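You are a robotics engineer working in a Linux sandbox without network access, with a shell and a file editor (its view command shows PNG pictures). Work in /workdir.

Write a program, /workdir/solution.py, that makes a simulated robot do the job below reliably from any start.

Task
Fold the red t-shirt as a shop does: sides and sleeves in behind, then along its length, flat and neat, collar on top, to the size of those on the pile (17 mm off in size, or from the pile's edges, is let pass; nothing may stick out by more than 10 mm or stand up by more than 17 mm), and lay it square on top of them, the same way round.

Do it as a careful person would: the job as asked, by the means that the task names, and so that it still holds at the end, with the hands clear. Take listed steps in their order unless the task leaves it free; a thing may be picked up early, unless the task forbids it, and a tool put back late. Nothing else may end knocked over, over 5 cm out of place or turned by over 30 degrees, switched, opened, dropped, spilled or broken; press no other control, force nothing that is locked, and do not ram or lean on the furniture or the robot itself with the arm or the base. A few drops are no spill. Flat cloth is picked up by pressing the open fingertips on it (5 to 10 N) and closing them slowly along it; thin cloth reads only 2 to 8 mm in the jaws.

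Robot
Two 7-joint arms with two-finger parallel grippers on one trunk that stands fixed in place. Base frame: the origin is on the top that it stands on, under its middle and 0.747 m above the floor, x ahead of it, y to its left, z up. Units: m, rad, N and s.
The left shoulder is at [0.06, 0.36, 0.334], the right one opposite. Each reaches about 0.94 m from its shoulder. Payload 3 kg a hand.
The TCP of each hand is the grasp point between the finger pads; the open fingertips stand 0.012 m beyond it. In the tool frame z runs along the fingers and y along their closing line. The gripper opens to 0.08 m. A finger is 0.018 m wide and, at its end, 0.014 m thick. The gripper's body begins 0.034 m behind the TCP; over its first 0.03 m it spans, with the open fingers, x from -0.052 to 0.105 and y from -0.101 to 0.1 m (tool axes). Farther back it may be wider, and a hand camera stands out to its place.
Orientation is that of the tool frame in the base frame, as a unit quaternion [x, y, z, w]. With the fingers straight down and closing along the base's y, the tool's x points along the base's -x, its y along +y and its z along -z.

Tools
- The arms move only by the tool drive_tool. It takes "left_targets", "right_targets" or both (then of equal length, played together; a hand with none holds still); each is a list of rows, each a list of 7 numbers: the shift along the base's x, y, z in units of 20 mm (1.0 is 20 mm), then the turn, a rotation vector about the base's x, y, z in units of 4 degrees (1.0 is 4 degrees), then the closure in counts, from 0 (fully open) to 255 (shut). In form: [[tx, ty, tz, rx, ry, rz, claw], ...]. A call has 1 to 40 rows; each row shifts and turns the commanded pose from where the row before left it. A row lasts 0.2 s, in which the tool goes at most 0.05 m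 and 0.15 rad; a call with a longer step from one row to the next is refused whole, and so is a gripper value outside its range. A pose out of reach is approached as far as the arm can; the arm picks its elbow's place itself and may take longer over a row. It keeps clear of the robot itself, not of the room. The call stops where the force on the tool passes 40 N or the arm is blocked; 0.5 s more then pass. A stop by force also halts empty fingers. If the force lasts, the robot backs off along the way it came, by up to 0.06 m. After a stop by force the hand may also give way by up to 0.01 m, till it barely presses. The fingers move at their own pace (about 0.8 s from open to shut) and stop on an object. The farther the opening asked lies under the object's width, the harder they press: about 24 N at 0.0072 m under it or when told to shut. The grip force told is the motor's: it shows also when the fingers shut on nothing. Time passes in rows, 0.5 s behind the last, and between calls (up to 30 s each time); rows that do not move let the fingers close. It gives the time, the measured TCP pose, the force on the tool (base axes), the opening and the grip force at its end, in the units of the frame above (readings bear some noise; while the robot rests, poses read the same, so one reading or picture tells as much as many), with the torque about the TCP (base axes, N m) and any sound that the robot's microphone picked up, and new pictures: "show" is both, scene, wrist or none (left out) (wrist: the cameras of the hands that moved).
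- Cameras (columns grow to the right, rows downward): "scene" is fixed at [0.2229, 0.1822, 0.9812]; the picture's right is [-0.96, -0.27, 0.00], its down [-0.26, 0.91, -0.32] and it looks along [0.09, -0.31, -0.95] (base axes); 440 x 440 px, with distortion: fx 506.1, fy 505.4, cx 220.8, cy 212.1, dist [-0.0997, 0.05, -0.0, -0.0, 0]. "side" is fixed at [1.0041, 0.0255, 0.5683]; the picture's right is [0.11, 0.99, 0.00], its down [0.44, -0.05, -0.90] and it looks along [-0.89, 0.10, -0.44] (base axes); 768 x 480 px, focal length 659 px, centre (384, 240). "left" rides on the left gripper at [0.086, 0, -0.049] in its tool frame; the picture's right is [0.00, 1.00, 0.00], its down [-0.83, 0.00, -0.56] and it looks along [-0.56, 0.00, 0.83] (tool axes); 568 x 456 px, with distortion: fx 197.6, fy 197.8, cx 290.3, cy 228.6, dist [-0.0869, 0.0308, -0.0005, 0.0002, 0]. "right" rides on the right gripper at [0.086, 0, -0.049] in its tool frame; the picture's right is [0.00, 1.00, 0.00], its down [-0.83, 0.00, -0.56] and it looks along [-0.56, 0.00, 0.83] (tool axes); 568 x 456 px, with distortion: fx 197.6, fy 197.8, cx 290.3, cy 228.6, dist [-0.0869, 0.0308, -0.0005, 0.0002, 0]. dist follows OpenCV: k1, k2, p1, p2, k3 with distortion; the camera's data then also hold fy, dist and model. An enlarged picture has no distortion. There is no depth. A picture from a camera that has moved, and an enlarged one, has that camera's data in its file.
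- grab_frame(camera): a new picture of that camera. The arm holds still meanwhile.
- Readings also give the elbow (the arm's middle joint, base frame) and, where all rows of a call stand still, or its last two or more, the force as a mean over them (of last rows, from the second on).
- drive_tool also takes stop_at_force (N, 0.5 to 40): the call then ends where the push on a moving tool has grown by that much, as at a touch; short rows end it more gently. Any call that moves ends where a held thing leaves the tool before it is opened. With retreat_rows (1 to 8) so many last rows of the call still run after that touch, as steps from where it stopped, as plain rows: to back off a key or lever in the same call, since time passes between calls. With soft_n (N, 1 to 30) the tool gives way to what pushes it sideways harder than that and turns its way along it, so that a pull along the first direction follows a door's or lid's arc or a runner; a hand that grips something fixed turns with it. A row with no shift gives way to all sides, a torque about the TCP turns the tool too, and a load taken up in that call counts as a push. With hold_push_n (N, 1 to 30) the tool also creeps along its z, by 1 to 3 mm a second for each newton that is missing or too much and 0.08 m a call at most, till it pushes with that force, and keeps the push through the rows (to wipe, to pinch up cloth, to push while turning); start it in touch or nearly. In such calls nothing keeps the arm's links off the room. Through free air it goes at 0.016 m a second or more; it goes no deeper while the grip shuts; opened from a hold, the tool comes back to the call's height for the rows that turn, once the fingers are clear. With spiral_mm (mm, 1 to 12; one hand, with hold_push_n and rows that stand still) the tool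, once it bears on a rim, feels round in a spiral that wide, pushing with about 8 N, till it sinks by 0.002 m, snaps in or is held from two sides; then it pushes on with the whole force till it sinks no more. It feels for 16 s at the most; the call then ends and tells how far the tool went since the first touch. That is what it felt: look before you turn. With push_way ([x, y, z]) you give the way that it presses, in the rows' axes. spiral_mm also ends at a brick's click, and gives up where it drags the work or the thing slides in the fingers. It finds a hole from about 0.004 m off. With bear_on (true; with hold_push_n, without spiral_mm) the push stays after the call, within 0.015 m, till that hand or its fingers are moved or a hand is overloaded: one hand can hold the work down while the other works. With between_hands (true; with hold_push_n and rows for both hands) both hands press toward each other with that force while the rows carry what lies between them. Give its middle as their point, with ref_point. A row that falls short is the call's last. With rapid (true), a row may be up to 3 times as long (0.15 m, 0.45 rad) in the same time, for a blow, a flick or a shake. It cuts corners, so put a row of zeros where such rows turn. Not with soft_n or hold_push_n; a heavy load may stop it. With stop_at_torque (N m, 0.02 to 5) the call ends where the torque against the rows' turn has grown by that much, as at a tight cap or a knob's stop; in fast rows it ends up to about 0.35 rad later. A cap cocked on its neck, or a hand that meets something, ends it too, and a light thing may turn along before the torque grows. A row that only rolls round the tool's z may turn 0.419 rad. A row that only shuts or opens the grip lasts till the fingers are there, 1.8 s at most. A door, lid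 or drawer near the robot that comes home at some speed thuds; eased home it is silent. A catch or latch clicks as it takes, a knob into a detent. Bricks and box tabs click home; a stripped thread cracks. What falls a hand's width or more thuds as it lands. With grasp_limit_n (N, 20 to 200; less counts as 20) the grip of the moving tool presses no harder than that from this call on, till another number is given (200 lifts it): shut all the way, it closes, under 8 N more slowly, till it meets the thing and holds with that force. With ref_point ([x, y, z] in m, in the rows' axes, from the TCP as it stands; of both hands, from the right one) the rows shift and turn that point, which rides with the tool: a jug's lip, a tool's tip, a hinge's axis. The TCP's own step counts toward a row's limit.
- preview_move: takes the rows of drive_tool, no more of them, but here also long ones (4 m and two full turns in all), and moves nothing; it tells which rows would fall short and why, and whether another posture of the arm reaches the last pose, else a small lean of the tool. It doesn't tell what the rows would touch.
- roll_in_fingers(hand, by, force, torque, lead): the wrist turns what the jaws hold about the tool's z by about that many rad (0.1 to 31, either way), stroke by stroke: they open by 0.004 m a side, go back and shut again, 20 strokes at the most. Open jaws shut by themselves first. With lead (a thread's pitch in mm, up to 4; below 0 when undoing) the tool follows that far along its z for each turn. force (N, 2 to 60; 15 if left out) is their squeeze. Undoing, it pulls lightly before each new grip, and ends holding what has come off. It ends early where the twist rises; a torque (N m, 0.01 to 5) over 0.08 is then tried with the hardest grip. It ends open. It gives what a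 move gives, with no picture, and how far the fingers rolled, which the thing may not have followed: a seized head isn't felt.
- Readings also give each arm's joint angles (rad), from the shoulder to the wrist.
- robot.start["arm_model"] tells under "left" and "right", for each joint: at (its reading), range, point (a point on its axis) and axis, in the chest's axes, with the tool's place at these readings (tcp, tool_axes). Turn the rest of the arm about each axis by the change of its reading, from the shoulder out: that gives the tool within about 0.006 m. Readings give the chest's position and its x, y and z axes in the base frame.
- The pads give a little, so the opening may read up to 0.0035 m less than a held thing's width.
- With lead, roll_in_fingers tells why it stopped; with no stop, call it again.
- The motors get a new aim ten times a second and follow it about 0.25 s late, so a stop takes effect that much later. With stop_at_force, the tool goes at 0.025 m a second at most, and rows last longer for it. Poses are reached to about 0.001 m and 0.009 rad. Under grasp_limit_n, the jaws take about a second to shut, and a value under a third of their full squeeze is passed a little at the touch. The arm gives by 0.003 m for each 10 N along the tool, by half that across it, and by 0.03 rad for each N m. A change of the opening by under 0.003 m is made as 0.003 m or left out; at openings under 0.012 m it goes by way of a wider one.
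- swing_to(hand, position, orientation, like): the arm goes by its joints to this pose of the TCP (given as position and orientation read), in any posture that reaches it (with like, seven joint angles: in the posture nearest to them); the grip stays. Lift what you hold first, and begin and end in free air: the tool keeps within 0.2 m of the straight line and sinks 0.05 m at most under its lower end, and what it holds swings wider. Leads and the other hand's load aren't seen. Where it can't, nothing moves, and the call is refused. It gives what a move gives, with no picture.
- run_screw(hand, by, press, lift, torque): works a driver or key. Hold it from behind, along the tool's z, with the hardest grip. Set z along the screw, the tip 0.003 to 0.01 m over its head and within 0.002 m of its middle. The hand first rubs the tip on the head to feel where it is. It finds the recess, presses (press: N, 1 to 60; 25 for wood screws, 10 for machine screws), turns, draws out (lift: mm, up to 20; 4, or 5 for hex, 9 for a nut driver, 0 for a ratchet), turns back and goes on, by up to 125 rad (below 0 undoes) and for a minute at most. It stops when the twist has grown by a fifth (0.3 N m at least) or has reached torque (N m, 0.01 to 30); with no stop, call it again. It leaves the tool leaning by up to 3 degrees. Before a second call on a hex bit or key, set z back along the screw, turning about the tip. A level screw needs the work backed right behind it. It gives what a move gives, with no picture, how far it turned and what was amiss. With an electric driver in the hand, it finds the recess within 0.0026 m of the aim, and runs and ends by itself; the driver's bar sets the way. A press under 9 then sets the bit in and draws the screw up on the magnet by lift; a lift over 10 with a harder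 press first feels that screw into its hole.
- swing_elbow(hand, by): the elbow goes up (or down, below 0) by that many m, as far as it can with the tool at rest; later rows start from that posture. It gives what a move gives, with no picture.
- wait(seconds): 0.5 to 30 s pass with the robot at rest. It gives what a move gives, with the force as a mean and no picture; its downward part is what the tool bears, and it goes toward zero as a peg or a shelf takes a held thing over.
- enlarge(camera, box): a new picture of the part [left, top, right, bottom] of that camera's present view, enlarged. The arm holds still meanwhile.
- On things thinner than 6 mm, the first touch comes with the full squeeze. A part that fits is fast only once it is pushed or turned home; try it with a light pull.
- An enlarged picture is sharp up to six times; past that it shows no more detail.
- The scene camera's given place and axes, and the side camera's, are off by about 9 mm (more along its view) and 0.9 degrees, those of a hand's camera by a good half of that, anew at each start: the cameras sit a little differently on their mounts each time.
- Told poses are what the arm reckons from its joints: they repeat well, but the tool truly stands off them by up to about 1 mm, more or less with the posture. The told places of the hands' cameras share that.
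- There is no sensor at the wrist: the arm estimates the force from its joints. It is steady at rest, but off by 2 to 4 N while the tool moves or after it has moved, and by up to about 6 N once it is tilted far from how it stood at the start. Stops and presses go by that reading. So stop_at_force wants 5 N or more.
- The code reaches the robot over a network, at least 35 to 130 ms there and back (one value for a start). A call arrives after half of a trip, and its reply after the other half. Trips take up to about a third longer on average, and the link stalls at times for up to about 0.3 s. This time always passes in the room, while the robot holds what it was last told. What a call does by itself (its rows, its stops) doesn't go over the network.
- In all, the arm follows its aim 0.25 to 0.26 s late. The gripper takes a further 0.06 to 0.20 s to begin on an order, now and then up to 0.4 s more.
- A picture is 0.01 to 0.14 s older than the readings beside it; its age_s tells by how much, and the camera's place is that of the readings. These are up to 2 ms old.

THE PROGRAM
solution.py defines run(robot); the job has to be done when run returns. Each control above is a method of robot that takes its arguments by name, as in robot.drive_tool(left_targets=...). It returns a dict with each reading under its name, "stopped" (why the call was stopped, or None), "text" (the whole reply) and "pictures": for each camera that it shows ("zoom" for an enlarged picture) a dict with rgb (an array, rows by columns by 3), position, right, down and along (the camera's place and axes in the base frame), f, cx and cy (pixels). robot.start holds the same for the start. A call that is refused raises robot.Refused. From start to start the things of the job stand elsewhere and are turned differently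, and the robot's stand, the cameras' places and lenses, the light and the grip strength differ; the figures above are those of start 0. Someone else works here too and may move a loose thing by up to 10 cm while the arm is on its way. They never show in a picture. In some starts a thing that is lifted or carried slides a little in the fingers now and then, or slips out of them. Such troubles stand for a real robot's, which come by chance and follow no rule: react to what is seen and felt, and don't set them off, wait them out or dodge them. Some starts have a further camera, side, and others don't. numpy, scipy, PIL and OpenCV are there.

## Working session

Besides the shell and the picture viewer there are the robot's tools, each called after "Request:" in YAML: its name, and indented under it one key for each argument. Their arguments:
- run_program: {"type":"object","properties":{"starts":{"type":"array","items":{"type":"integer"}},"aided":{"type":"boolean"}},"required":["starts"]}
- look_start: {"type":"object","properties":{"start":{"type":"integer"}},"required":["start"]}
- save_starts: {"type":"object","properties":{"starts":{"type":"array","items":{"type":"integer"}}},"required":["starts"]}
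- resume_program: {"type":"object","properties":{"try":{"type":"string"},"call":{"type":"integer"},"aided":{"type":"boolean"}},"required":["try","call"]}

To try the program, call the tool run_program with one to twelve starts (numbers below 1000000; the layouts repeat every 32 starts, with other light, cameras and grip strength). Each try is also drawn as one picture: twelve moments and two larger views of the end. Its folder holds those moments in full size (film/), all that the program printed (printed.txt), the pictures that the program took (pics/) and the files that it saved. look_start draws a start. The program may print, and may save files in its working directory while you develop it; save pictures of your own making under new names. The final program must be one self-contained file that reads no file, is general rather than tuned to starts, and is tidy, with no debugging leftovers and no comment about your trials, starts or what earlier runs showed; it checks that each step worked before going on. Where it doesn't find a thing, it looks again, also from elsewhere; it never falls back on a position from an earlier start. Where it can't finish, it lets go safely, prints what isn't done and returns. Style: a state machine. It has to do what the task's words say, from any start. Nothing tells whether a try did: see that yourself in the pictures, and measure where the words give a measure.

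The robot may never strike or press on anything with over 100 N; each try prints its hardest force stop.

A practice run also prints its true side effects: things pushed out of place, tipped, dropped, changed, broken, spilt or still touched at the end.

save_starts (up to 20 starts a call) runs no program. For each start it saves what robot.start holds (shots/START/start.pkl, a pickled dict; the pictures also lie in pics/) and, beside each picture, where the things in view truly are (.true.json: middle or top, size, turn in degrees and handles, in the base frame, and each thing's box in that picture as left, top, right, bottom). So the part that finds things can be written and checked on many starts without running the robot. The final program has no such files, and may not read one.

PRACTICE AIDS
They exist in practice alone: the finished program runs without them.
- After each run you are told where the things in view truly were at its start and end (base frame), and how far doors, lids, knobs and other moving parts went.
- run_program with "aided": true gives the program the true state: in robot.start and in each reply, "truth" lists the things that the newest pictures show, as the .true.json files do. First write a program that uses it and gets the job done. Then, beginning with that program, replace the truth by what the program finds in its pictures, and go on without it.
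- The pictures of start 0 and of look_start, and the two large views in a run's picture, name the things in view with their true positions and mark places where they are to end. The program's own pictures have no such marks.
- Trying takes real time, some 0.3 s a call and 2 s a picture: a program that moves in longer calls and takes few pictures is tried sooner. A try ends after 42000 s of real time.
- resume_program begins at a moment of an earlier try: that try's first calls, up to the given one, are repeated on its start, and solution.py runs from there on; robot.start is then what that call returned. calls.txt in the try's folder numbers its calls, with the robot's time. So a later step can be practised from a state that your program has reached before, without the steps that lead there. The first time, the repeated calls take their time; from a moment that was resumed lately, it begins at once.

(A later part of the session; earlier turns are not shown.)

View /workdir/v/a.png

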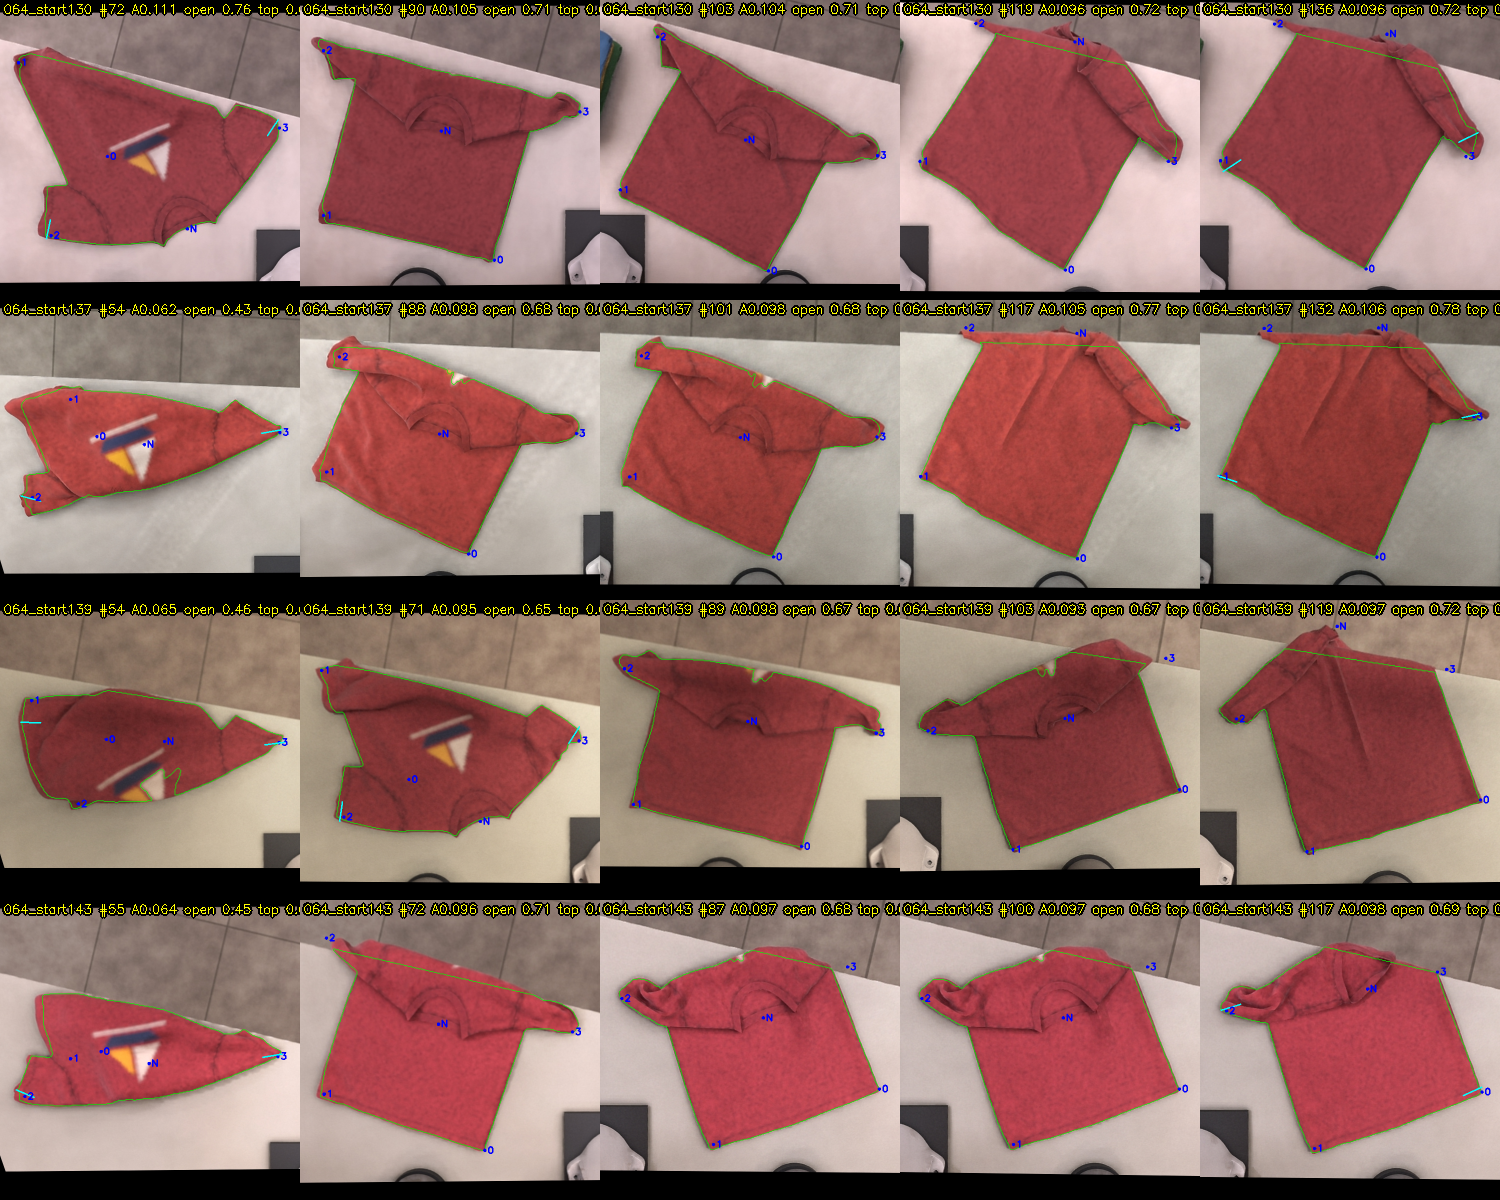

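```bash
cd /workdir; cat dev/x_run.py | head -70
```

```text
# ---- development harness ----
import base64, zlib, traceback
def _enc(o):
    if isinstance(o,(Table,Pile,Frame)): return ('@',type(o).__name__,_enc(o.__dict__))
    if isinstance(o,dict): return {k:_enc(v) for k,v in o.items()}
    return o
def _dec(o):
    if isinstance(o,tuple) and len(o)==3 and isinstance(o[0],str) and o[0]=='@':
        x=object.__new__(globals()[o[1]]); x.__dict__.update(_dec(o[2])); return x
    if isinstance(o,dict): return {k:_dec(v) for k,v in o.items()}
    return o
class Halt(Exception): pass
def peek(job,h,eye,target,pitch=-35):
    job.bench.go({h:Way(np.array(eye,float),heading(np.array(target[:2])-eye[:2]),pitch,give=EXACT)})
def shoot(job,h,c,r):
    P=job.body.now[h].pose; R=rotation(P); d=dict(job.bench.robot.start['pictures'].get(h) or dict(rgb=np.zeros((456,568,3)),f=197.6,cx=290,cy=228))
    d.update(position=P[:3]+R@[0.086,0,-0.061],right=R@[0,1,0],down=R@[-.83,0,-.56],along=R@[-.56,0,.83])
    job.bench.enlarged(h,Picture(d),np.array(c)+r*np.vstack([np.eye(3),-np.eye(3)]))
def run(robot):
    r=Spy(robot); job=Job(r); b=job.body; snaps={}; counts={}; r.job=job
    for key,blob in SNAPS.items():
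        if len(SNAPS)==1 or abs(key-robot.start['t'])<1e-6:
            d=pickle.loads(zlib.decompress(base64.b64decode(blob))); snaps[0]=d; pickle.dump(snaps,open('snaps.pkl','wb')); d=_dec(d)
            job.__dict__.update(d['job']); job.bench.__dict__.update(d['bench']); b.walls=d['walls']; b.table=job.bench.table.height; b.pile=job.bench.pile
            for h in HANDS: b.now[h].claw=d['claw'][h]
            job.resume=getattr(job,CONF.get('state') or {**dict.fromkeys('smooth lay_by_hem spread draw_out gather turn_round'.split(),'inspect'),**dict.fromkeys('fold_side fold_length'.split(),'check_folds'),**dict.fromkeys('carry fetch_pile'.split(),'check_packet')}.get(d['state'],d['state']))
    def wrapstate(name):
        f=getattr(Job,name)
        def g(self):
            counts[name]=counts.get(name,0)+1
            if self.bench.pile is not None:
                snaps.setdefault(r.moved,_enc(dict(state=name,job={k:v for k,v in self.__dict__.items() if k not in('bench','body','outline','resume')},claw={h:b.now[h].claw for h in HANDS},
                    bench={k:v for k,v in self.bench.__dict__.items() if k not in('robot','body')},walls=b.walls,t=b.last['t'])))
                pickle.dump(snaps,open('snaps.pkl','wb'))
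            T=r.T; note(f'#{r.n} (m{r.moved}) {name} t',b.last['t'],'w',round(time.time()-r.t0),*(['open',T['lies_open'],'top',T['top_z']] if T else []))
            if counts[name]>CONF.get('most',{}).get(name,999) or b.last['t']-robot.start['t']>CONF.get('seconds',1e9) and name not in CONF.get('free',()): raise Halt
            return f(self)
        g.__name__=name; setattr(Job,name,g)
    for name in STATES:
        if hasattr(Job,name): wrapstate(name)
    job.resume=getattr(job,job.resume.__name__)
    begin0=Body.begin
    def begin(self,P):
        if len(next(iter(P.ways.values())))>4: note('   plan',P.index,'cost',round(P.cost,1),*[f'{h[0]} {np.round(w[2].tip[:2],3).tolist()}{[round(a) for a in (w[2].yaw,w[2].pitch)]}->{np.round(w[-3].tip,3).tolist()}{[round(a) for a in (w[-3].yaw,w[-3].pitch,w[-3].roll)]}' for h,w in P.ways.items()])
        return begin0(self,P)
    Body.begin=begin
    move0=Body.move
    def move(self,ways,**k):
        if any(w.claw==SHUT for v in ways.values() for w in v): note('   press',*[f"{h[0]} z{self.tip(h)[2]-self.table-tip_rise(self.now[h].pose[4]):.4f} y{job.bench.yielded(h):.4f} F{self.last[h+'_ft_force']}" for h in ways])
        n=len(next(iter(ways.values())))
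        if CONF.get('watch') and getattr(job,'watching',None) and len(ways)==1 and job.watching not in ways and job.bench.holds(*ways) and all(w.give==EXACT for v in ways.values() for w in v):
            for i in range(n):
                s=move0(self,part(ways,i,i+1),**k); c=self.tip(*ways); shoot(job,job.watching,at(c,max(c[2]-0.1,0.08)),0.2)
                if s: return s
            return s
        if CONF.get('film') and n>4 and all(w.give==EXACT for v in ways.values() for w in v):
            for i in range(0,n,CONF['film']):
                s=move0(self,part(ways,i,i+CONF['film']),**k); r.grab_frame(camera='side')
                if s: return s
            return s
        s=move0(self,ways,**k)
        if any(w.claw==SHUT for v in ways.values() for w in v): note('   shut',*[self.opening(h) for h in ways])
        if 'stop_at_force' in k: note('   touch',*[f"{h[0]} {np.round(self.tip(h),4).tolist()} F{self.last[h+'_ft_force']}" for h in ways])
        return s
    Body.move=move
    globals()['print']=lambda *a:(note('PRINT',*a),__import__('builtins').print(*a))
    try: CONF.get('go',Job.run)(job)
    except Halt: note('HALT')
```

```bash
cd /workdir/dev; cat m10_motion.py
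```

```text
# ----------------------------------------------------------------------------------------------
# Arms: kinematics, clearance and motion
#
# A pose is six numbers: the place of the fingertips, then yaw, pitch and roll in degrees. With all
# angles zero the fingers point down and close along y, and the camera is on the side of the robot.
# Pitch tips the wrist away from the camera, roll tips it along the closing line.
# ----------------------------------------------------------------------------------------------

FINGER_END = 0.012
FINGERS_DOWN = np.diag([-1.0, 1.0, -1.0])
# Balls round the wrist, gripper, camera and fingers, in the tool frame: x, y, z, radius.
HAND_BALLS = np.array([
    [0, 0, -0.235, 0.055], [0, 0, -0.185, 0.055], [0, 0, -0.13, 0.062],
    [0, 0.07, -0.068, 0.038], [0, -0.07, -0.068, 0.038], [0, 0.025, -0.068, 0.038],
    [0, -0.025, -0.068, 0.038], [-0.032, 0, -0.066, 0.026], [0.05, 0, -0.08, 0.025],
    [0.086, 0, -0.058, 0.025], [0, 0.03, -0.015, 0.024], [0, -0.03, -0.015, 0.024]])
# The lowest corners of the gripper's body and camera, in the tool frame.
HAND_CORNERS = np.array([[x, side * y, -0.034] for side in (1, -1)
                         for x, y in ((-0.052, 0.02), (-0.025, 0.1), (0.025, 0.1), (0.105, 0.025))])
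LINK_RADII = np.array([0.085, 0.075, 0.07, 0.07, 0.07, 0.068, 0.068, 0.068, 0.065] + [0.052] * 6)
BALL_RADII = np.concatenate([LINK_RADII, HAND_BALLS[:, 3]])
BALL_LINKS = [0, 0, 0, 0, 1, 1, 2, 2, 3] + [4] * 6 + [6] * len(HAND_BALLS)
COLUMN, MOVING, HAND = slice(0, 4), slice(4, None), slice(len(LINK_RADII), None)
# The camera mast on the robot's stand, as balls: x, y, z, radius.
MAST_BALLS = np.array([[0, 0, 0.03, 0.06], [0.03, 0, 0.09, 0.04]]
                      + [[-0.02 - 0.1 * z, 0, z, 0.04] for z in np.arange(0.12, 0.95, 0.07)])


def rotation(poses):
    """Orientation matrices of poses."""
    angles = np.asarray(poses)[..., 3:] * [1, 1, -1]
    matrices = Rotation.from_euler("ZYX", angles.reshape(-1, 3), degrees=True).as_matrix() @ FINGERS_DOWN
    return matrices.reshape(angles.shape[:-1] + (3, 3))


def ball_gap(a, radii_a, b, radii_b):
    """Least gap between two sets of balls; leading axes are kept."""
    square = (a * a).sum(-1)[..., :, None] + (b * b).sum(-1)[..., None, :] - 2 * a @ np.swapaxes(b, -1, -2)
    return (np.sqrt(np.maximum(square, 0)) - radii_a[:, None] - radii_b).min(axis=(-1, -2))


class Arm:
    """Kinematics of one arm, from the model that the robot tells. Works on many postures at once."""

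    def __init__(self, model, chest):
        self.zero = np.array(model["at"])
        self.limits = np.array(model["range"])
        self.limits[3, 0] = 0.75  # a stretched elbow counts as the joint's end
        points, axes = np.array(model["point"]) + chest, np.array([unit(a) for a in model["axis"]])
        self.foot, self.sense = points[0, :2], np.sign(axes[0, 2])
        self.joints = np.stack([np.c_[points, np.ones(7)], np.c_[axes, np.zeros(7)]], -1)
        self.twists = np.zeros((7, 4, 4))
        self.twists[:, :3, :3] = np.cross(np.eye(3), axes[:, None])
        self.twists[:, :3, 3] = np.cross(points, axes)
        self.squares = self.twists @ self.twists
        self.tool = np.eye(4)
        self.tool[:3, :3] = Rotation.from_matrix(np.array(model["tool_axes"]).T).as_matrix()
        self.tool[:3, 3] = np.array(model["tcp"]) + chest
        shoulder, elbow, wrist = points[1], points[3], points[4]
        fore = axes[4] * np.sign(axes[4] @ (wrist - elbow))
        balls = [at(shoulder, 0.08), at(shoulder, 0.2), shoulder + 0.055 * axes[1], shoulder - 0.055 * axes[1],
                 (shoulder + points[2]) / 2, 0.8 * points[2] + 0.2 * shoulder,
                 elbow + 0.045 * axes[3], elbow - 0.045 * axes[3], wrist - 0.27 * fore]
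        balls += [wrist - back * fore + side * wide * axes[5]
                  for back, wide in ((0.17, 0.05), (0.085, 0.065), (0.0, 0.065)) for side in (1, -1)]
        balls += list(self.tool[:3, 3] + HAND_BALLS[:, :3] @ self.tool[:3, :3].T)
        self.ball_points = np.c_[balls, np.ones(len(balls))][..., None]

    def frames(self, q):
        turned = (q - self.zero)[..., None, None]
        frames = np.eye(4) + np.sin(turned) * self.twists + (1 - np.cos(turned)) * self.squares
        for i in range(1, 7):
            frames[..., i, :, :] = frames[..., i - 1, :, :] @ frames[..., i, :, :]
        return frames

    def balls(self, q):
        return (self.frames(q)[..., BALL_LINKS, :3, :] @ self.ball_points)[..., 0]

    def slack(self, q):
        """How far each joint is from its nearer end, and the arm from having shoulder and wrist straight at once."""
        bent = 0.6 * np.hypot(q[..., 1:2], q[..., 5:6]) + 0.04
        return np.concatenate([np.minimum(q - self.limits[:, 0], self.limits[:, 1] - q), bent], -1)

    def follow(self, q, paths, rounds):
        """Joint angles along paths of poses, reached by the least joint motion as the robot does it."""
        rots = rotation(paths)
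        places = paths[..., :3] - FINGER_END * rots[..., 2]
        q = np.tile(q, (len(paths), 1))
        joints, misses = np.empty(paths.shape[:2] + (7,)), np.empty(paths.shape[:2])
        for step in range(paths.shape[1]):
            for _ in range(rounds):
                frames = self.frames(q)
                tool = frames[:, 6] @ self.tool
                spin = rots[:, step] @ np.swapaxes(tool[:, :3, :3], 1, 2)
                error = np.concatenate([places[:, step] - tool[:, :3, 3],
                                        (spin[:, [2, 0, 1], [1, 2, 0]] - spin[:, [1, 2, 0], [2, 0, 1]]) / 2], 1)
                lines = frames[:, :, :3] @ self.joints
                lever, axes = tool[:, None, :3, 3] - lines[..., 0], lines[..., 1]
                jacobian = np.concatenate([axes[..., [1, 2, 0]] * lever[..., [2, 0, 1]]
                                           - axes[..., [2, 0, 1]] * lever[..., [1, 2, 0]], axes], 2)
                pull = np.linalg.solve(np.swapaxes(jacobian, 1, 2) @ jacobian + 1e-4 * np.eye(6), error[..., None])
                q = q + np.clip((jacobian @ pull)[..., 0], -0.6, 0.6)
            joints[:, step], misses[:, step] = q, np.linalg.norm(error, axis=1)
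        return joints, misses

    def posture(self, pose, swivel=0.0):
        """Easy joint angles for a pose, with the elbow swung aside by about so many rad."""
        bearing = heading(pose[:2] - self.foot)
        roll = self.limits[6].mean() + math.radians(
            wrap(self.sense * (bearing - pose[3]) - math.degrees(self.limits[6].mean())))
        seed = np.array([self.sense * math.radians(bearing) - 0.9 * swivel, 0.3, swivel, 2.2, 0.0, 1.0, roll])
        return self.follow(seed, pose[None, None], 12)[0][0, 0]


class Way:
    """A waypoint of one hand.

    Without a place the hand stays where it is. Without a yaw it keeps the one it has, plus spin.
    give tells by how many degrees yaw, pitch and roll may depart from these wishes at little cost;
    with give=None the whole orientation stays as it was, but for spin. lean tips the wrist along
    the base's x and y by so many degrees, whatever the yaw.
    """

    def __init__(self, tip=None, yaw=None, pitch=0.0, roll=0.0, give=None, spin=0.0, lean=(0.0, 0.0),
                 claw=None, rows=1, speed=0.24):
        self.tip, self.yaw, self.pitch, self.roll, self.give = tip, yaw, pitch, roll, give
        self.spin, self.lean, self.claw, self.rows, self.speed = spin, lean, claw, rows, speed


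EXACT, FREE = (0, 0, 0), (60, 40, 30)
# First guesses of the search for orientations: shares of the give in yaw, pitch and roll of both hands.
SCATTER = np.random.default_rng(0).normal(0.0, 0.5, (48, 6))


def rest_place(hand):
    return np.array([0.42, 0.2 * SIDE[hand], 0.36])


class Stance:
    """What a hand is told, and the joint angles that go with it."""

    def __init__(self, pose, claw, q):
        self.pose, self.claw, self.q = pose, claw, q


class Plan:
    """The chosen one of several moves: its number, cost and waypoints, and the stances at the first of them."""

    def __init__(self, index, cost, ways, first):
        self.index, self.cost, self.ways, self.first = index, cost, ways, first


class Body:
    """Moves the hands along waypoints, choosing their orientations so that the arms reach and keep clear."""

    def __init__(self, robot):
        self.robot = robot
        chest = np.array(robot.start["chest position"])
        self.arms = {h: Arm(robot.start["arm_model"][h], chest) for h in HANDS}
        self.walls = [(np.array([-1.0, 0.0]), 0.2)]
        self.table = 0.0
        self.pile = None
        self.last = robot.start
        self.now = {h: Stance(np.zeros(6), 0 if self.opening(h) > 0.02 else SHUT, None) for h in HANDS}
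        self.take_reading(robot.start, HANDS)

    def opening(self, hand):
        return self.last[hand + "_opening"]

    def measured(self, hand):
        """The pose that the hand has, as against the one it is told."""
        matrix = Rotation.from_quat(self.last[hand + "_orientation"]).as_matrix()
        yaw, pitch, roll = Rotation.from_matrix(matrix @ FINGERS_DOWN).as_euler("ZYX", degrees=True)
        return np.r_[self.last[hand + "_position"] + FINGER_END * matrix[:, 2], yaw, pitch, -roll]

    def tip(self, hand):
        return self.measured(hand)[:3]

    def fell_short(self):
        return "out of reach" in self.last["text"]

    def take_reading(self, reply, reset=()):
        self.last = reply
        for hand, old in self.now.items():
            pose = old.pose
            if hand in reset:
                pose = self.measured(hand)
                pose[3] = old.pose[3] + wrap(pose[3] - old.pose[3])
            self.now[hand] = Stance(pose, old.claw, np.array(reply[hand + "_joint angles"]))

    def room(self, balls):
        """The gaps from an arm's balls to the walls, to the mast and from its hand to its own column."""
        moving, radii = balls[..., MOVING, :], BALL_RADII[MOVING]
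        gaps = [(far - moving[..., :2] @ normal - radii).min(-1) for normal, far in self.walls]
        gaps.append(ball_gap(moving, radii, MAST_BALLS[:, :3], MAST_BALLS[:, 3]))
        gaps.append(ball_gap(balls[..., HAND, :], BALL_RADII[HAND], balls[..., COLUMN, :], BALL_RADII[COLUMN]))
        return np.stack(gaps, -1)

    def margins(self, paths, start, rounds):
        """Follows paths on the model. Gives the joint angles and, for each step, what is left to each limit."""
        joints, balls, left = {}, {}, {}
        for hand, arm in self.arms.items():
            if hand not in paths:
                balls[hand] = arm.balls(start[hand].q)
                continue
            q, misses = arm.follow(start[hand].q, paths[hand], rounds)
            joints[hand], balls[hand] = q, arm.balls(q)
            corners = paths[hand][..., None, :3] + (HAND_CORNERS - FINGER_END * UP) @ np.swapaxes(
                rotation(paths[hand]), -1, -2)
            floor = corners[..., 2] - np.minimum(self.table, paths[hand][..., 2:3])
            if self.pile is not None:
                floor = np.minimum(floor, self.pile.distance(corners))
            left.update({(hand, "reach"): arm.slack(q), (hand, "aim"): -misses[..., None],
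                         (hand, "room"): self.room(balls[hand]), (hand, "floor"): floor})
        left["other", "room"] = ball_gap(balls["left"], BALL_RADII, balls["right"], BALL_RADII)[..., None]
        return joints, left

    def keys(self, hand, pose, ways):
        """The wished poses from this one on, and for each open choice how it changes them."""
        poses, choices = [pose], []
        for i, way in enumerate(ways, 1):
            pose = pose.copy()
            pose[:3] = pose[:3] if way.tip is None else way.tip
            pose[3] = (pose[3] if way.yaw is None else way.yaw) + way.spin
            if way.give is not None:
                outward = pose[:2] - self.arms[hand].foot
                lean = np.interp(norm(outward), [0.15, 0.22, 0.32, 0.45, 0.7, 0.8, 0.9], [40, 28, 14, 0, 0, -15, -45])
                easy = lean * direction(heading(outward) - pose[3]) * (np.array(way.give[1:]) >= 20)
                pose[4:] = easy + [way.pitch, way.roll] + norm(way.lean) * direction(heading(way.lean) - pose[3])
                for column, give in enumerate(way.give, 3):
                    if give:
                        effect = np.zeros((len(ways) + 1, 6))
                        for j in range(i, len(ways) + 1):
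                            later = ways[j - 1]
                            if j > i and (later.yaw is not None if column == 3 else later.give is not None):
                                break
                            effect[j, column] = give
                        choices.append((column - 3, effect))
            poses.append(pose)
        return np.array(poses), choices

    @staticmethod
    def blend(counts):
        """The matrix that spreads key poses evenly over so many steps each."""
        marks = np.concatenate([i + np.arange(1, n + 1) / n for i, n in enumerate(counts)])
        return np.maximum(0, 1 - np.abs(marks[:, None] - np.arange(len(counts) + 1)))

    @staticmethod
    def evened(ways):
        length = max(len(w) for w in ways.values())
        return {h: list(w) + [Way()] * (length - len(w)) for h, w in ways.items()}

    def arrange(self, ways, start=None, rounds=7):
        """Settles the open orientations. Gives the cost and waypoints with nothing left open."""
        start, ways = start or self.now, self.evened(ways)
        keys, effects = {}, []
        for hand in ways:
            keys[hand], choices = self.keys(hand, start[hand].pose, ways[hand])
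            effects += [(hand, *choice) for choice in choices]
        count = len(effects)
        basis = {h: np.array([e * (owner == h) for owner, _, e in effects]).reshape(count, *keys[h].shape) for h in ways}
        steps = np.max([np.maximum(np.linalg.norm(np.diff(k[:, :3], axis=0), axis=1) / 0.07,
                                   np.abs(np.diff(k[:, 3:], axis=0)).max(axis=1) / 25) for k in keys.values()], axis=0)
        opened = np.any([[bool(w.give and any(w.give)) for w in ways[h]] for h in ways], axis=0)
        blend = self.blend(np.maximum(np.ceil(steps), 1 + opened).astype(int))
        wanted = {"reach": (0.18, 0.06), "aim": (-0.02, 0.01), "room": (0.035, 0.012), "floor": (0.014, 0.005)}

        def strains(x):
            paths = {h: blend @ (keys[h] + np.tensordot(x, basis[h], 1)) for h in ways}
            joints, left = self.margins(paths, start, 2)
            parts = [np.maximum(0, wanted[kind][0] - value) / wanted[kind][1] for (_, kind), value in left.items()]
            for hand, q in joints.items():
                parts += [np.diff(q, axis=1) / 1.2, q[:, -1:, 2] / 1.5]
            return np.concatenate([x] + [p.reshape(len(x), -1) for p in parts], axis=1)

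        x = np.zeros(count)
        cost = float((strains(x[None]) ** 2).sum())
        if cost > 12 and count:
            groups = [3 * HANDS.index(hand) + column for hand, column, _ in effects]
            trials = np.vstack([x, SCATTER[:, groups]])
            costs = (strains(trials) ** 2).sum(axis=1)
            x, cost = trials[costs.argmin()], float(costs.min())
        for _ in range(rounds if count and cost > 1 else 0):
            probe = strains(x + np.vstack([np.zeros(count), 0.02 * np.eye(count)]))
            slope = (probe[1:] - probe[0]) / 0.02
            trials = np.array([x - np.linalg.solve(slope @ slope.T + damping * np.eye(count), slope @ probe[0])
                               for damping in (0.0, 1.0, 4.0, 16.0, 64.0, 256.0, 2000.0, 20000.0)])
            costs = (strains(trials) ** 2).sum(axis=1)
            gain = cost - costs.min()
            if gain > 0:
                x, cost = trials[costs.argmin()], float(costs.min())
            if gain < 0.05 + 0.01 * cost:
                break
        settled = {}
        for hand in ways:
            poses = (keys[hand] + np.tensordot(x, basis[hand], 1))[1:]
            settled[hand] = [Way(p[:3], *p[3:], EXACT, claw=w.claw, rows=w.rows, speed=w.speed)
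                             for p, w in zip(poses, ways[hand])]
        return cost, settled

    def rows(self, ways, start=None, strict=False):
        """One stance for each row of the move, checked on the model. Raises NoWay.

        Unless strict, a limit that is passed already at the start may stay so.
        """
        start, ways = start or self.now, self.evened(ways)
        keys = {h: self.keys(h, start[h].pose, w)[0] for h, w in ways.items()}
        counts = np.max([[max(way.rows, norm(step[:3]) / (0.2 * way.speed), norm(step[3:]) / 8.0) - 1e-6
                          for way, step in zip(ways[h], np.diff(keys[h], axis=0))] for h in ways], axis=0)
        counts = np.ceil(counts).astype(int)
        paths = {h: np.vstack([k[:1], self.blend(counts) @ k])[None] for h, k in keys.items()}
        joints, left = self.margins(paths, start, 3 if strict else 7)
        least = {"reach": (0.03, 0.01), "aim": (-0.006, 0.0), "room": (0.008, 0.002), "floor": (0.002, 0.002)}
        for (hand, kind), value in left.items():
            bound, play = least[kind]
            short = (value[0] < (bound if strict else np.minimum(bound, value[0, 0] - play))).any(axis=1)
            if short.any():
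                place = paths.get(hand, next(iter(paths.values())))[0, short.argmax(), :3]
                raise NoWay(f"not enough {kind} for the {hand} arm near {np.round(place, 2)}")
        stances = {}
        for hand in ways:
            claw, claws = start[hand].claw, []
            for way, n in zip(ways[hand], counts):
                claw = claw if way.claw is None else way.claw
                claws += [claw] * n
            stances[hand] = [Stance(*s) for s in zip(paths[hand][0, 1:], claws, joints[hand][0, 1:])]
        return stances

    def foresee(self, ways, start=None):
        """The stances of both hands after these waypoints. Raises NoWay."""
        start = start or self.now
        stances = self.rows(ways, start)
        return {h: stances[h][-1] if h in stances else start[h] for h in HANDS}

    def plan(self, options, enough=14.0):
        """Chooses among moves that begin with the hands empty: a later one only where it is much easier. Raises NoWay."""
        best, why = None, NoWay("there is no move to choose from")
        for swivel in (0.0, 0.5, -0.5):
            for index, ways in enumerate(options):
                start = dict(self.now)
                for hand, (first, *_) in ways.items():
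                    pose = self.keys(hand, start[hand].pose, [first])[0][1]
                    start[hand] = Stance(pose, start[hand].claw, self.arms[hand].posture(pose, swivel))
                cost, settled = self.arrange(ways, start)
                if best is None or cost < 0.8 * best.cost:
                    try:
                        start = self.foresee({h: w[:1] for h, w in settled.items()}, start)
                        self.rows(settled, start, strict=True)
                    except NoWay as refusal:
                        why = refusal
                        continue
                    best = Plan(index, cost, settled, {h: start[h] for h in ways})
                    if cost < enough:
                        return best
            if best is not None and best.cost < 4 * enough:
                break
        if best is None:
            raise why
        return best

    def swing_room(self, stances, order):
        """The least clearance while the arms swing by their joints to these stances, one after the other."""
        now, gaps = dict(self.now), []
        for hand in order:
            balls = self.arms[hand].balls(np.linspace(now[hand].q, stances[hand].q, 14)[1:])
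            others = self.arms[OTHER[hand]].balls(now[OTHER[hand]].q)
            gaps += [self.room(balls).min(), ball_gap(balls, BALL_RADII, others, BALL_RADII).min(),
                     (balls[:, HAND, 2] - BALL_RADII[HAND]).min() - self.table - 0.05]
            if self.pile is not None:
                gaps.append((self.pile.distance(balls[:, HAND]) - BALL_RADII[HAND]).min())
            now[hand] = stances[hand]
        return min(gaps)

    def swing_route(self, first):
        """Stances from which the hands can go straight to these, and the order to swing there in; None if there are none."""
        middle = np.mean([stance.pose[:3] for stance in first.values()], axis=0)
        for apart, back, up in ((0, 0, 0), (0.05, 0, 0.12), (0.12, 0, 0.2), (0.1, 0.5, 0.1), (0, 1, 0), (0.1, 1, 0.1)):
            ways = {h: [Way((1 - back) * s.pose[:3] + back * rest_place(h) + apart * unit(s.pose[:3] - middle) + up * UP)]
                    for h, s in first.items()}
            try:
                stances = self.foresee(ways, {**self.now, **first})
            except NoWay:
                continue
            order = max(itertools.permutations(first), key=lambda hands: self.swing_room(stances, hands))
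            if self.swing_room(stances, order) > 0.003:
                return stances, order
        return None

    def begin(self, plan):
        """Takes the hands to a plan's first waypoints: straight where that leaves the arms at ease, else by swings."""
        for hand, stance in plan.first.items():
            self.now[hand].pose[3] += 360 * round((stance.pose[3] - self.now[hand].pose[3]) / 360)
        route, first = self.swing_route(plan.first), {h: w[:1] for h, w in plan.ways.items()}
        try:
            self.rows(plan.ways)
            if route is None or self.arrange(plan.ways)[0] < 1.3 * plan.cost + 8:
                return self.move(first)
        except NoWay:
            if route is None:
                raise
        stopped = self.swing(*route)
        arrived = all(norm(self.now[h].pose[:3] - w[0].tip) < 0.005 for h, w in first.items())
        return stopped if stopped or arrived else self.move(first)

    def swing(self, stances, order):
        for hand in order:
            pose, matrix = stances[hand].pose, rotation(stances[hand].pose)
            try:
                reply = self.robot.swing_to(hand=hand, position=(pose[:3] - FINGER_END * matrix[:, 2]).tolist(),
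                                            orientation=Rotation.from_matrix(matrix).as_quat().tolist(),
                                            like=stances[hand].q.tolist())
            except self.robot.Refused as refusal:
                raise NoWay(f"the {hand} arm can't swing there") from refusal
            self.now[hand].pose = pose.copy()
            self.take_reading(reply, (hand,))
            if reply["stopped"]:
                return reply["stopped"]
        return None

    def move(self, ways, **options):
        """Drives the hands along the waypoints. Gives the reason where the move was stopped, else None."""
        if any(w.give and any(w.give) for hand in ways for w in ways[hand]):
            ways = self.arrange(ways)[1]
        stances = self.rows(ways)
        length = len(next(iter(stances.values())))
        for first in range(0, length, 40):
            call = {k: v for k, v in options.items() if k != "show" or first + 40 >= length}
            for hand in ways:
                part = [self.now[hand]] + stances[hand][first:first + 40]
                poses = np.array([s.pose for s in part])
                rots = rotation(poses)
                shifts = np.diff(poses[:, :3] - FINGER_END * rots[..., 2], axis=0)
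                spins = Rotation.from_matrix(rots[1:] @ np.swapaxes(rots[:-1], 1, 2)).as_rotvec()
                if np.linalg.norm(shifts, axis=1).max() > 0.0499 or np.linalg.norm(spins, axis=1).max() > 0.149:
                    call["rapid"] = True
                call[hand + "_targets"] = [[*map(float, shift / 0.02), *map(float, np.degrees(spin) / 4), int(s.claw)]
                                           for shift, spin, s in zip(shifts, spins, part[1:])]
                self.now[hand] = part[-1]
            reply = self.robot.drive_tool(**call)
            self.take_reading(reply, [h for h in ways if reply["stopped"] or f"{h} hand out of reach" in reply["text"]])
            if reply["stopped"]:
                return reply["stopped"]
        return None

    def wait(self, seconds):
        self.take_reading(self.robot.wait(seconds=seconds))
```

```bash
cd /workdir/dev; sed -n 175,190p m30_sight.py; cat t1.py; grep -n -B4 -A3 "passed its limit" ../runs/064_start139/notes.txt ../runs/064_start143/notes.txt ../runs/064_start137/notes.txt | cut -c1-230 | sed 's,../runs/064_,,' | grep -v PRINT | head -50
```

```text
        """The frame's own places on the edge that faces along one of its axes, from first to last on the other."""
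        own = frame.own(self.points)
        slices = [own[np.abs(own[:, 1 - axis] - mark) < 0.003] for mark in np.arange(first, last, 0.006)]
        places = np.reshape([cells[np.argmax(side * cells[:, axis])] for cells in slices if len(cells)], (-1, 2))
        return places[self.shows(frame.place(places))]

    def farthest(self, place):
        return self.points[np.linalg.norm(self.points - place, axis=1).argmax()]


# ----------------------------------------------------------------------------------------------
# The table and the pile
# ----------------------------------------------------------------------------------------------

# The plates under the arms: the middle of the left one, and half their size.
PLATE, PLATE_HALF = np.array([0.03, 0.36]), np.array([0.13, 0.10])
from ld import *
run=sys.argv[1]; L=log(run); a,b=map(int,sys.argv[2:4]); sn=snaps(run); tb=sn[max(sn)]['bench']['table']; print('table',tb.height)
for e in L[a-1:b]:
    if e['call']!='drive_tool': continue
    s=f"{e['n']} t{e['t']:.1f}"
    for h in S.HANDS:
        if e['kw'].get(h+'_targets'):
            P=pose(e,h); s+=f" | {h[0]} n{len(e['kw'][h+'_targets'])} {np.round(P[:2],3)} z{P[2]-tb.height:.4f} {np.round(P[3:]).astype(int)} F{e[h+'_ft_force']} o{e[h+'_opening']}"
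    print(s)
start139/notes.txt-32-#129 (m129) inspect t 176.6 w 767 open 0.72 top 0.019
start139/notes.txt-33-#135 (m131) spread t 182.2 w 772 open 0.72 top 0.019
start139/notes.txt-34-   plan 4 cost 32.2 l [0.343, 0.275][18, 22]->[0.337, 0.223, 0.017][8, 28, -2] r [0.193, -0.141][17, 19]->[0.337, -0.223, 0.017][-42, 17, 13]
start139/notes.txt-35-   press l z0.0039 y0.0019 F[-2.4, -1.1, 12.1] r z0.0022 y0.0017 F[-0.8, -0.5, 7.0]
start139/notes.txt:36:STOP 145 stopped in row 5 (right hand): the force on the tool passed its limit at 47 N (the readings are from after the stop); the commanded pose is now the measured one
start139/notes.txt-37-   shut 0.004 0.003
start139/notes.txt-39-#145 (m145) recover t 204.8 w 878 open 0.74 top 0.016
start139/notes.txt-40-#148 (m148) inspect t 209.6 w 909 open 0.72 top 0.016
start139/notes.txt-41-#153 (m149) spread t 211.6 w 913 open 0.72 top 0.016
start139/notes.txt-42-   plan 0 cost 23.7 l [0.359, 0.261][3, 22]->[0.4, 0.17, 0.017][-31, 9, 11] r [0.204, -0.142][20, 20]->[0.286, -0.255, 0.017][-15, 32, 20]
start139/notes.txt-43-   press l z0.0039 y0.0019 F[-2.1, -0.1, 10.8] r z0.0022 y0.0016 F[0.2, -0.5, 4.2]
start139/notes.txt:44:STOP 163 stopped in row 5 (right hand): the force on the tool passed its limit at 56 N (the readings are from after the stop); the commanded pose is now the measured one
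start139/notes.txt-45-   shut 0.004 0.003
start139/notes.txt-47-#163 (m163) recover t 227.6 w 981 open 0.72 top 0.025
start139/notes.txt-48-#166 (m166) inspect t 232.1 w 1007 open 0.71 top 0.018
start139/notes.txt-49-#171 (m167) spread t 234.1 w 1010 open 0.71 top 0.018
--
start143/notes.txt-29-#111 (m111) inspect t 145.2 w 663 open 0.69 top 0.023
start143/notes.txt-30-#117 (m113) spread t 151.2 w 670 open 0.69 top 0.023
start143/notes.txt-31-   plan 0 cost 31.4 l [0.345, 0.292][17, 25]->[0.418, 0.173, 0.013][-2, 19, 3] r [0.195, -0.132][25, 17]->[0.3, -0.266, 0.013][-36, 10, 26]
start143/notes.txt-32-   press l z0.0040 y0.0020 F[-1.2, -0.6, 9.9] r z0.0024 y0.0023 F[1.6, 0.2, 10.3]
start143/notes.txt:33:STOP 127 stopped in row 5 (right hand): the force on the tool passed its limit at 57 N (the readings are from after the stop); the commanded pose is now the measured one
start143/notes.txt-34-   shut 0.002 0.004
start143/notes.txt-36-#127 (m127) recover t 168.3 w 737 open 0.68 top 0.019
start143/notes.txt-37-#130 (m130) inspect t 172.9 w 774 open 0.69 top 0.019
start143/notes.txt-38-#135 (m131) spread t 174.9 w 777 open 0.69 top 0.019
--
start137/notes.txt-17-#67 (m67) inspect t 95.1 w 476 open 0.67 top 0.03
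start137/notes.txt-18-#72 (m68) smooth t 97.1 w 479 open 0.67 top 0.03
start137/notes.txt-19-#72 (m68) slide t 97.1 w 481 open 0.67 top 0.03
start137/notes.txt-20-   plan 0 cost 0.4 l [0.309, 0.131][-36, 12]->[0.315, 0.188, -0.003][-41, 12, 0] r [0.261, -0.109][58, 14]->[0.247, -0.047, -0.003][53, 14, 0]
start137/notes.txt:21:STOP 80 stopped in row 5 (right hand): the force on the tool passed its limit at 60 N (the readings are from after the stop); the commanded pose is now the measured one
start137/notes.txt-23-#80 (m80) recover t 108.6 w 525 open 0.67 top 0.029
start137/notes.txt-24-#83 (m83) inspect t 112.7 w 549 open 0.68 top 0.029
start137/notes.txt-25-#88 (m84) smooth t 114.8 w 553 open 0.68 top 0.029
```

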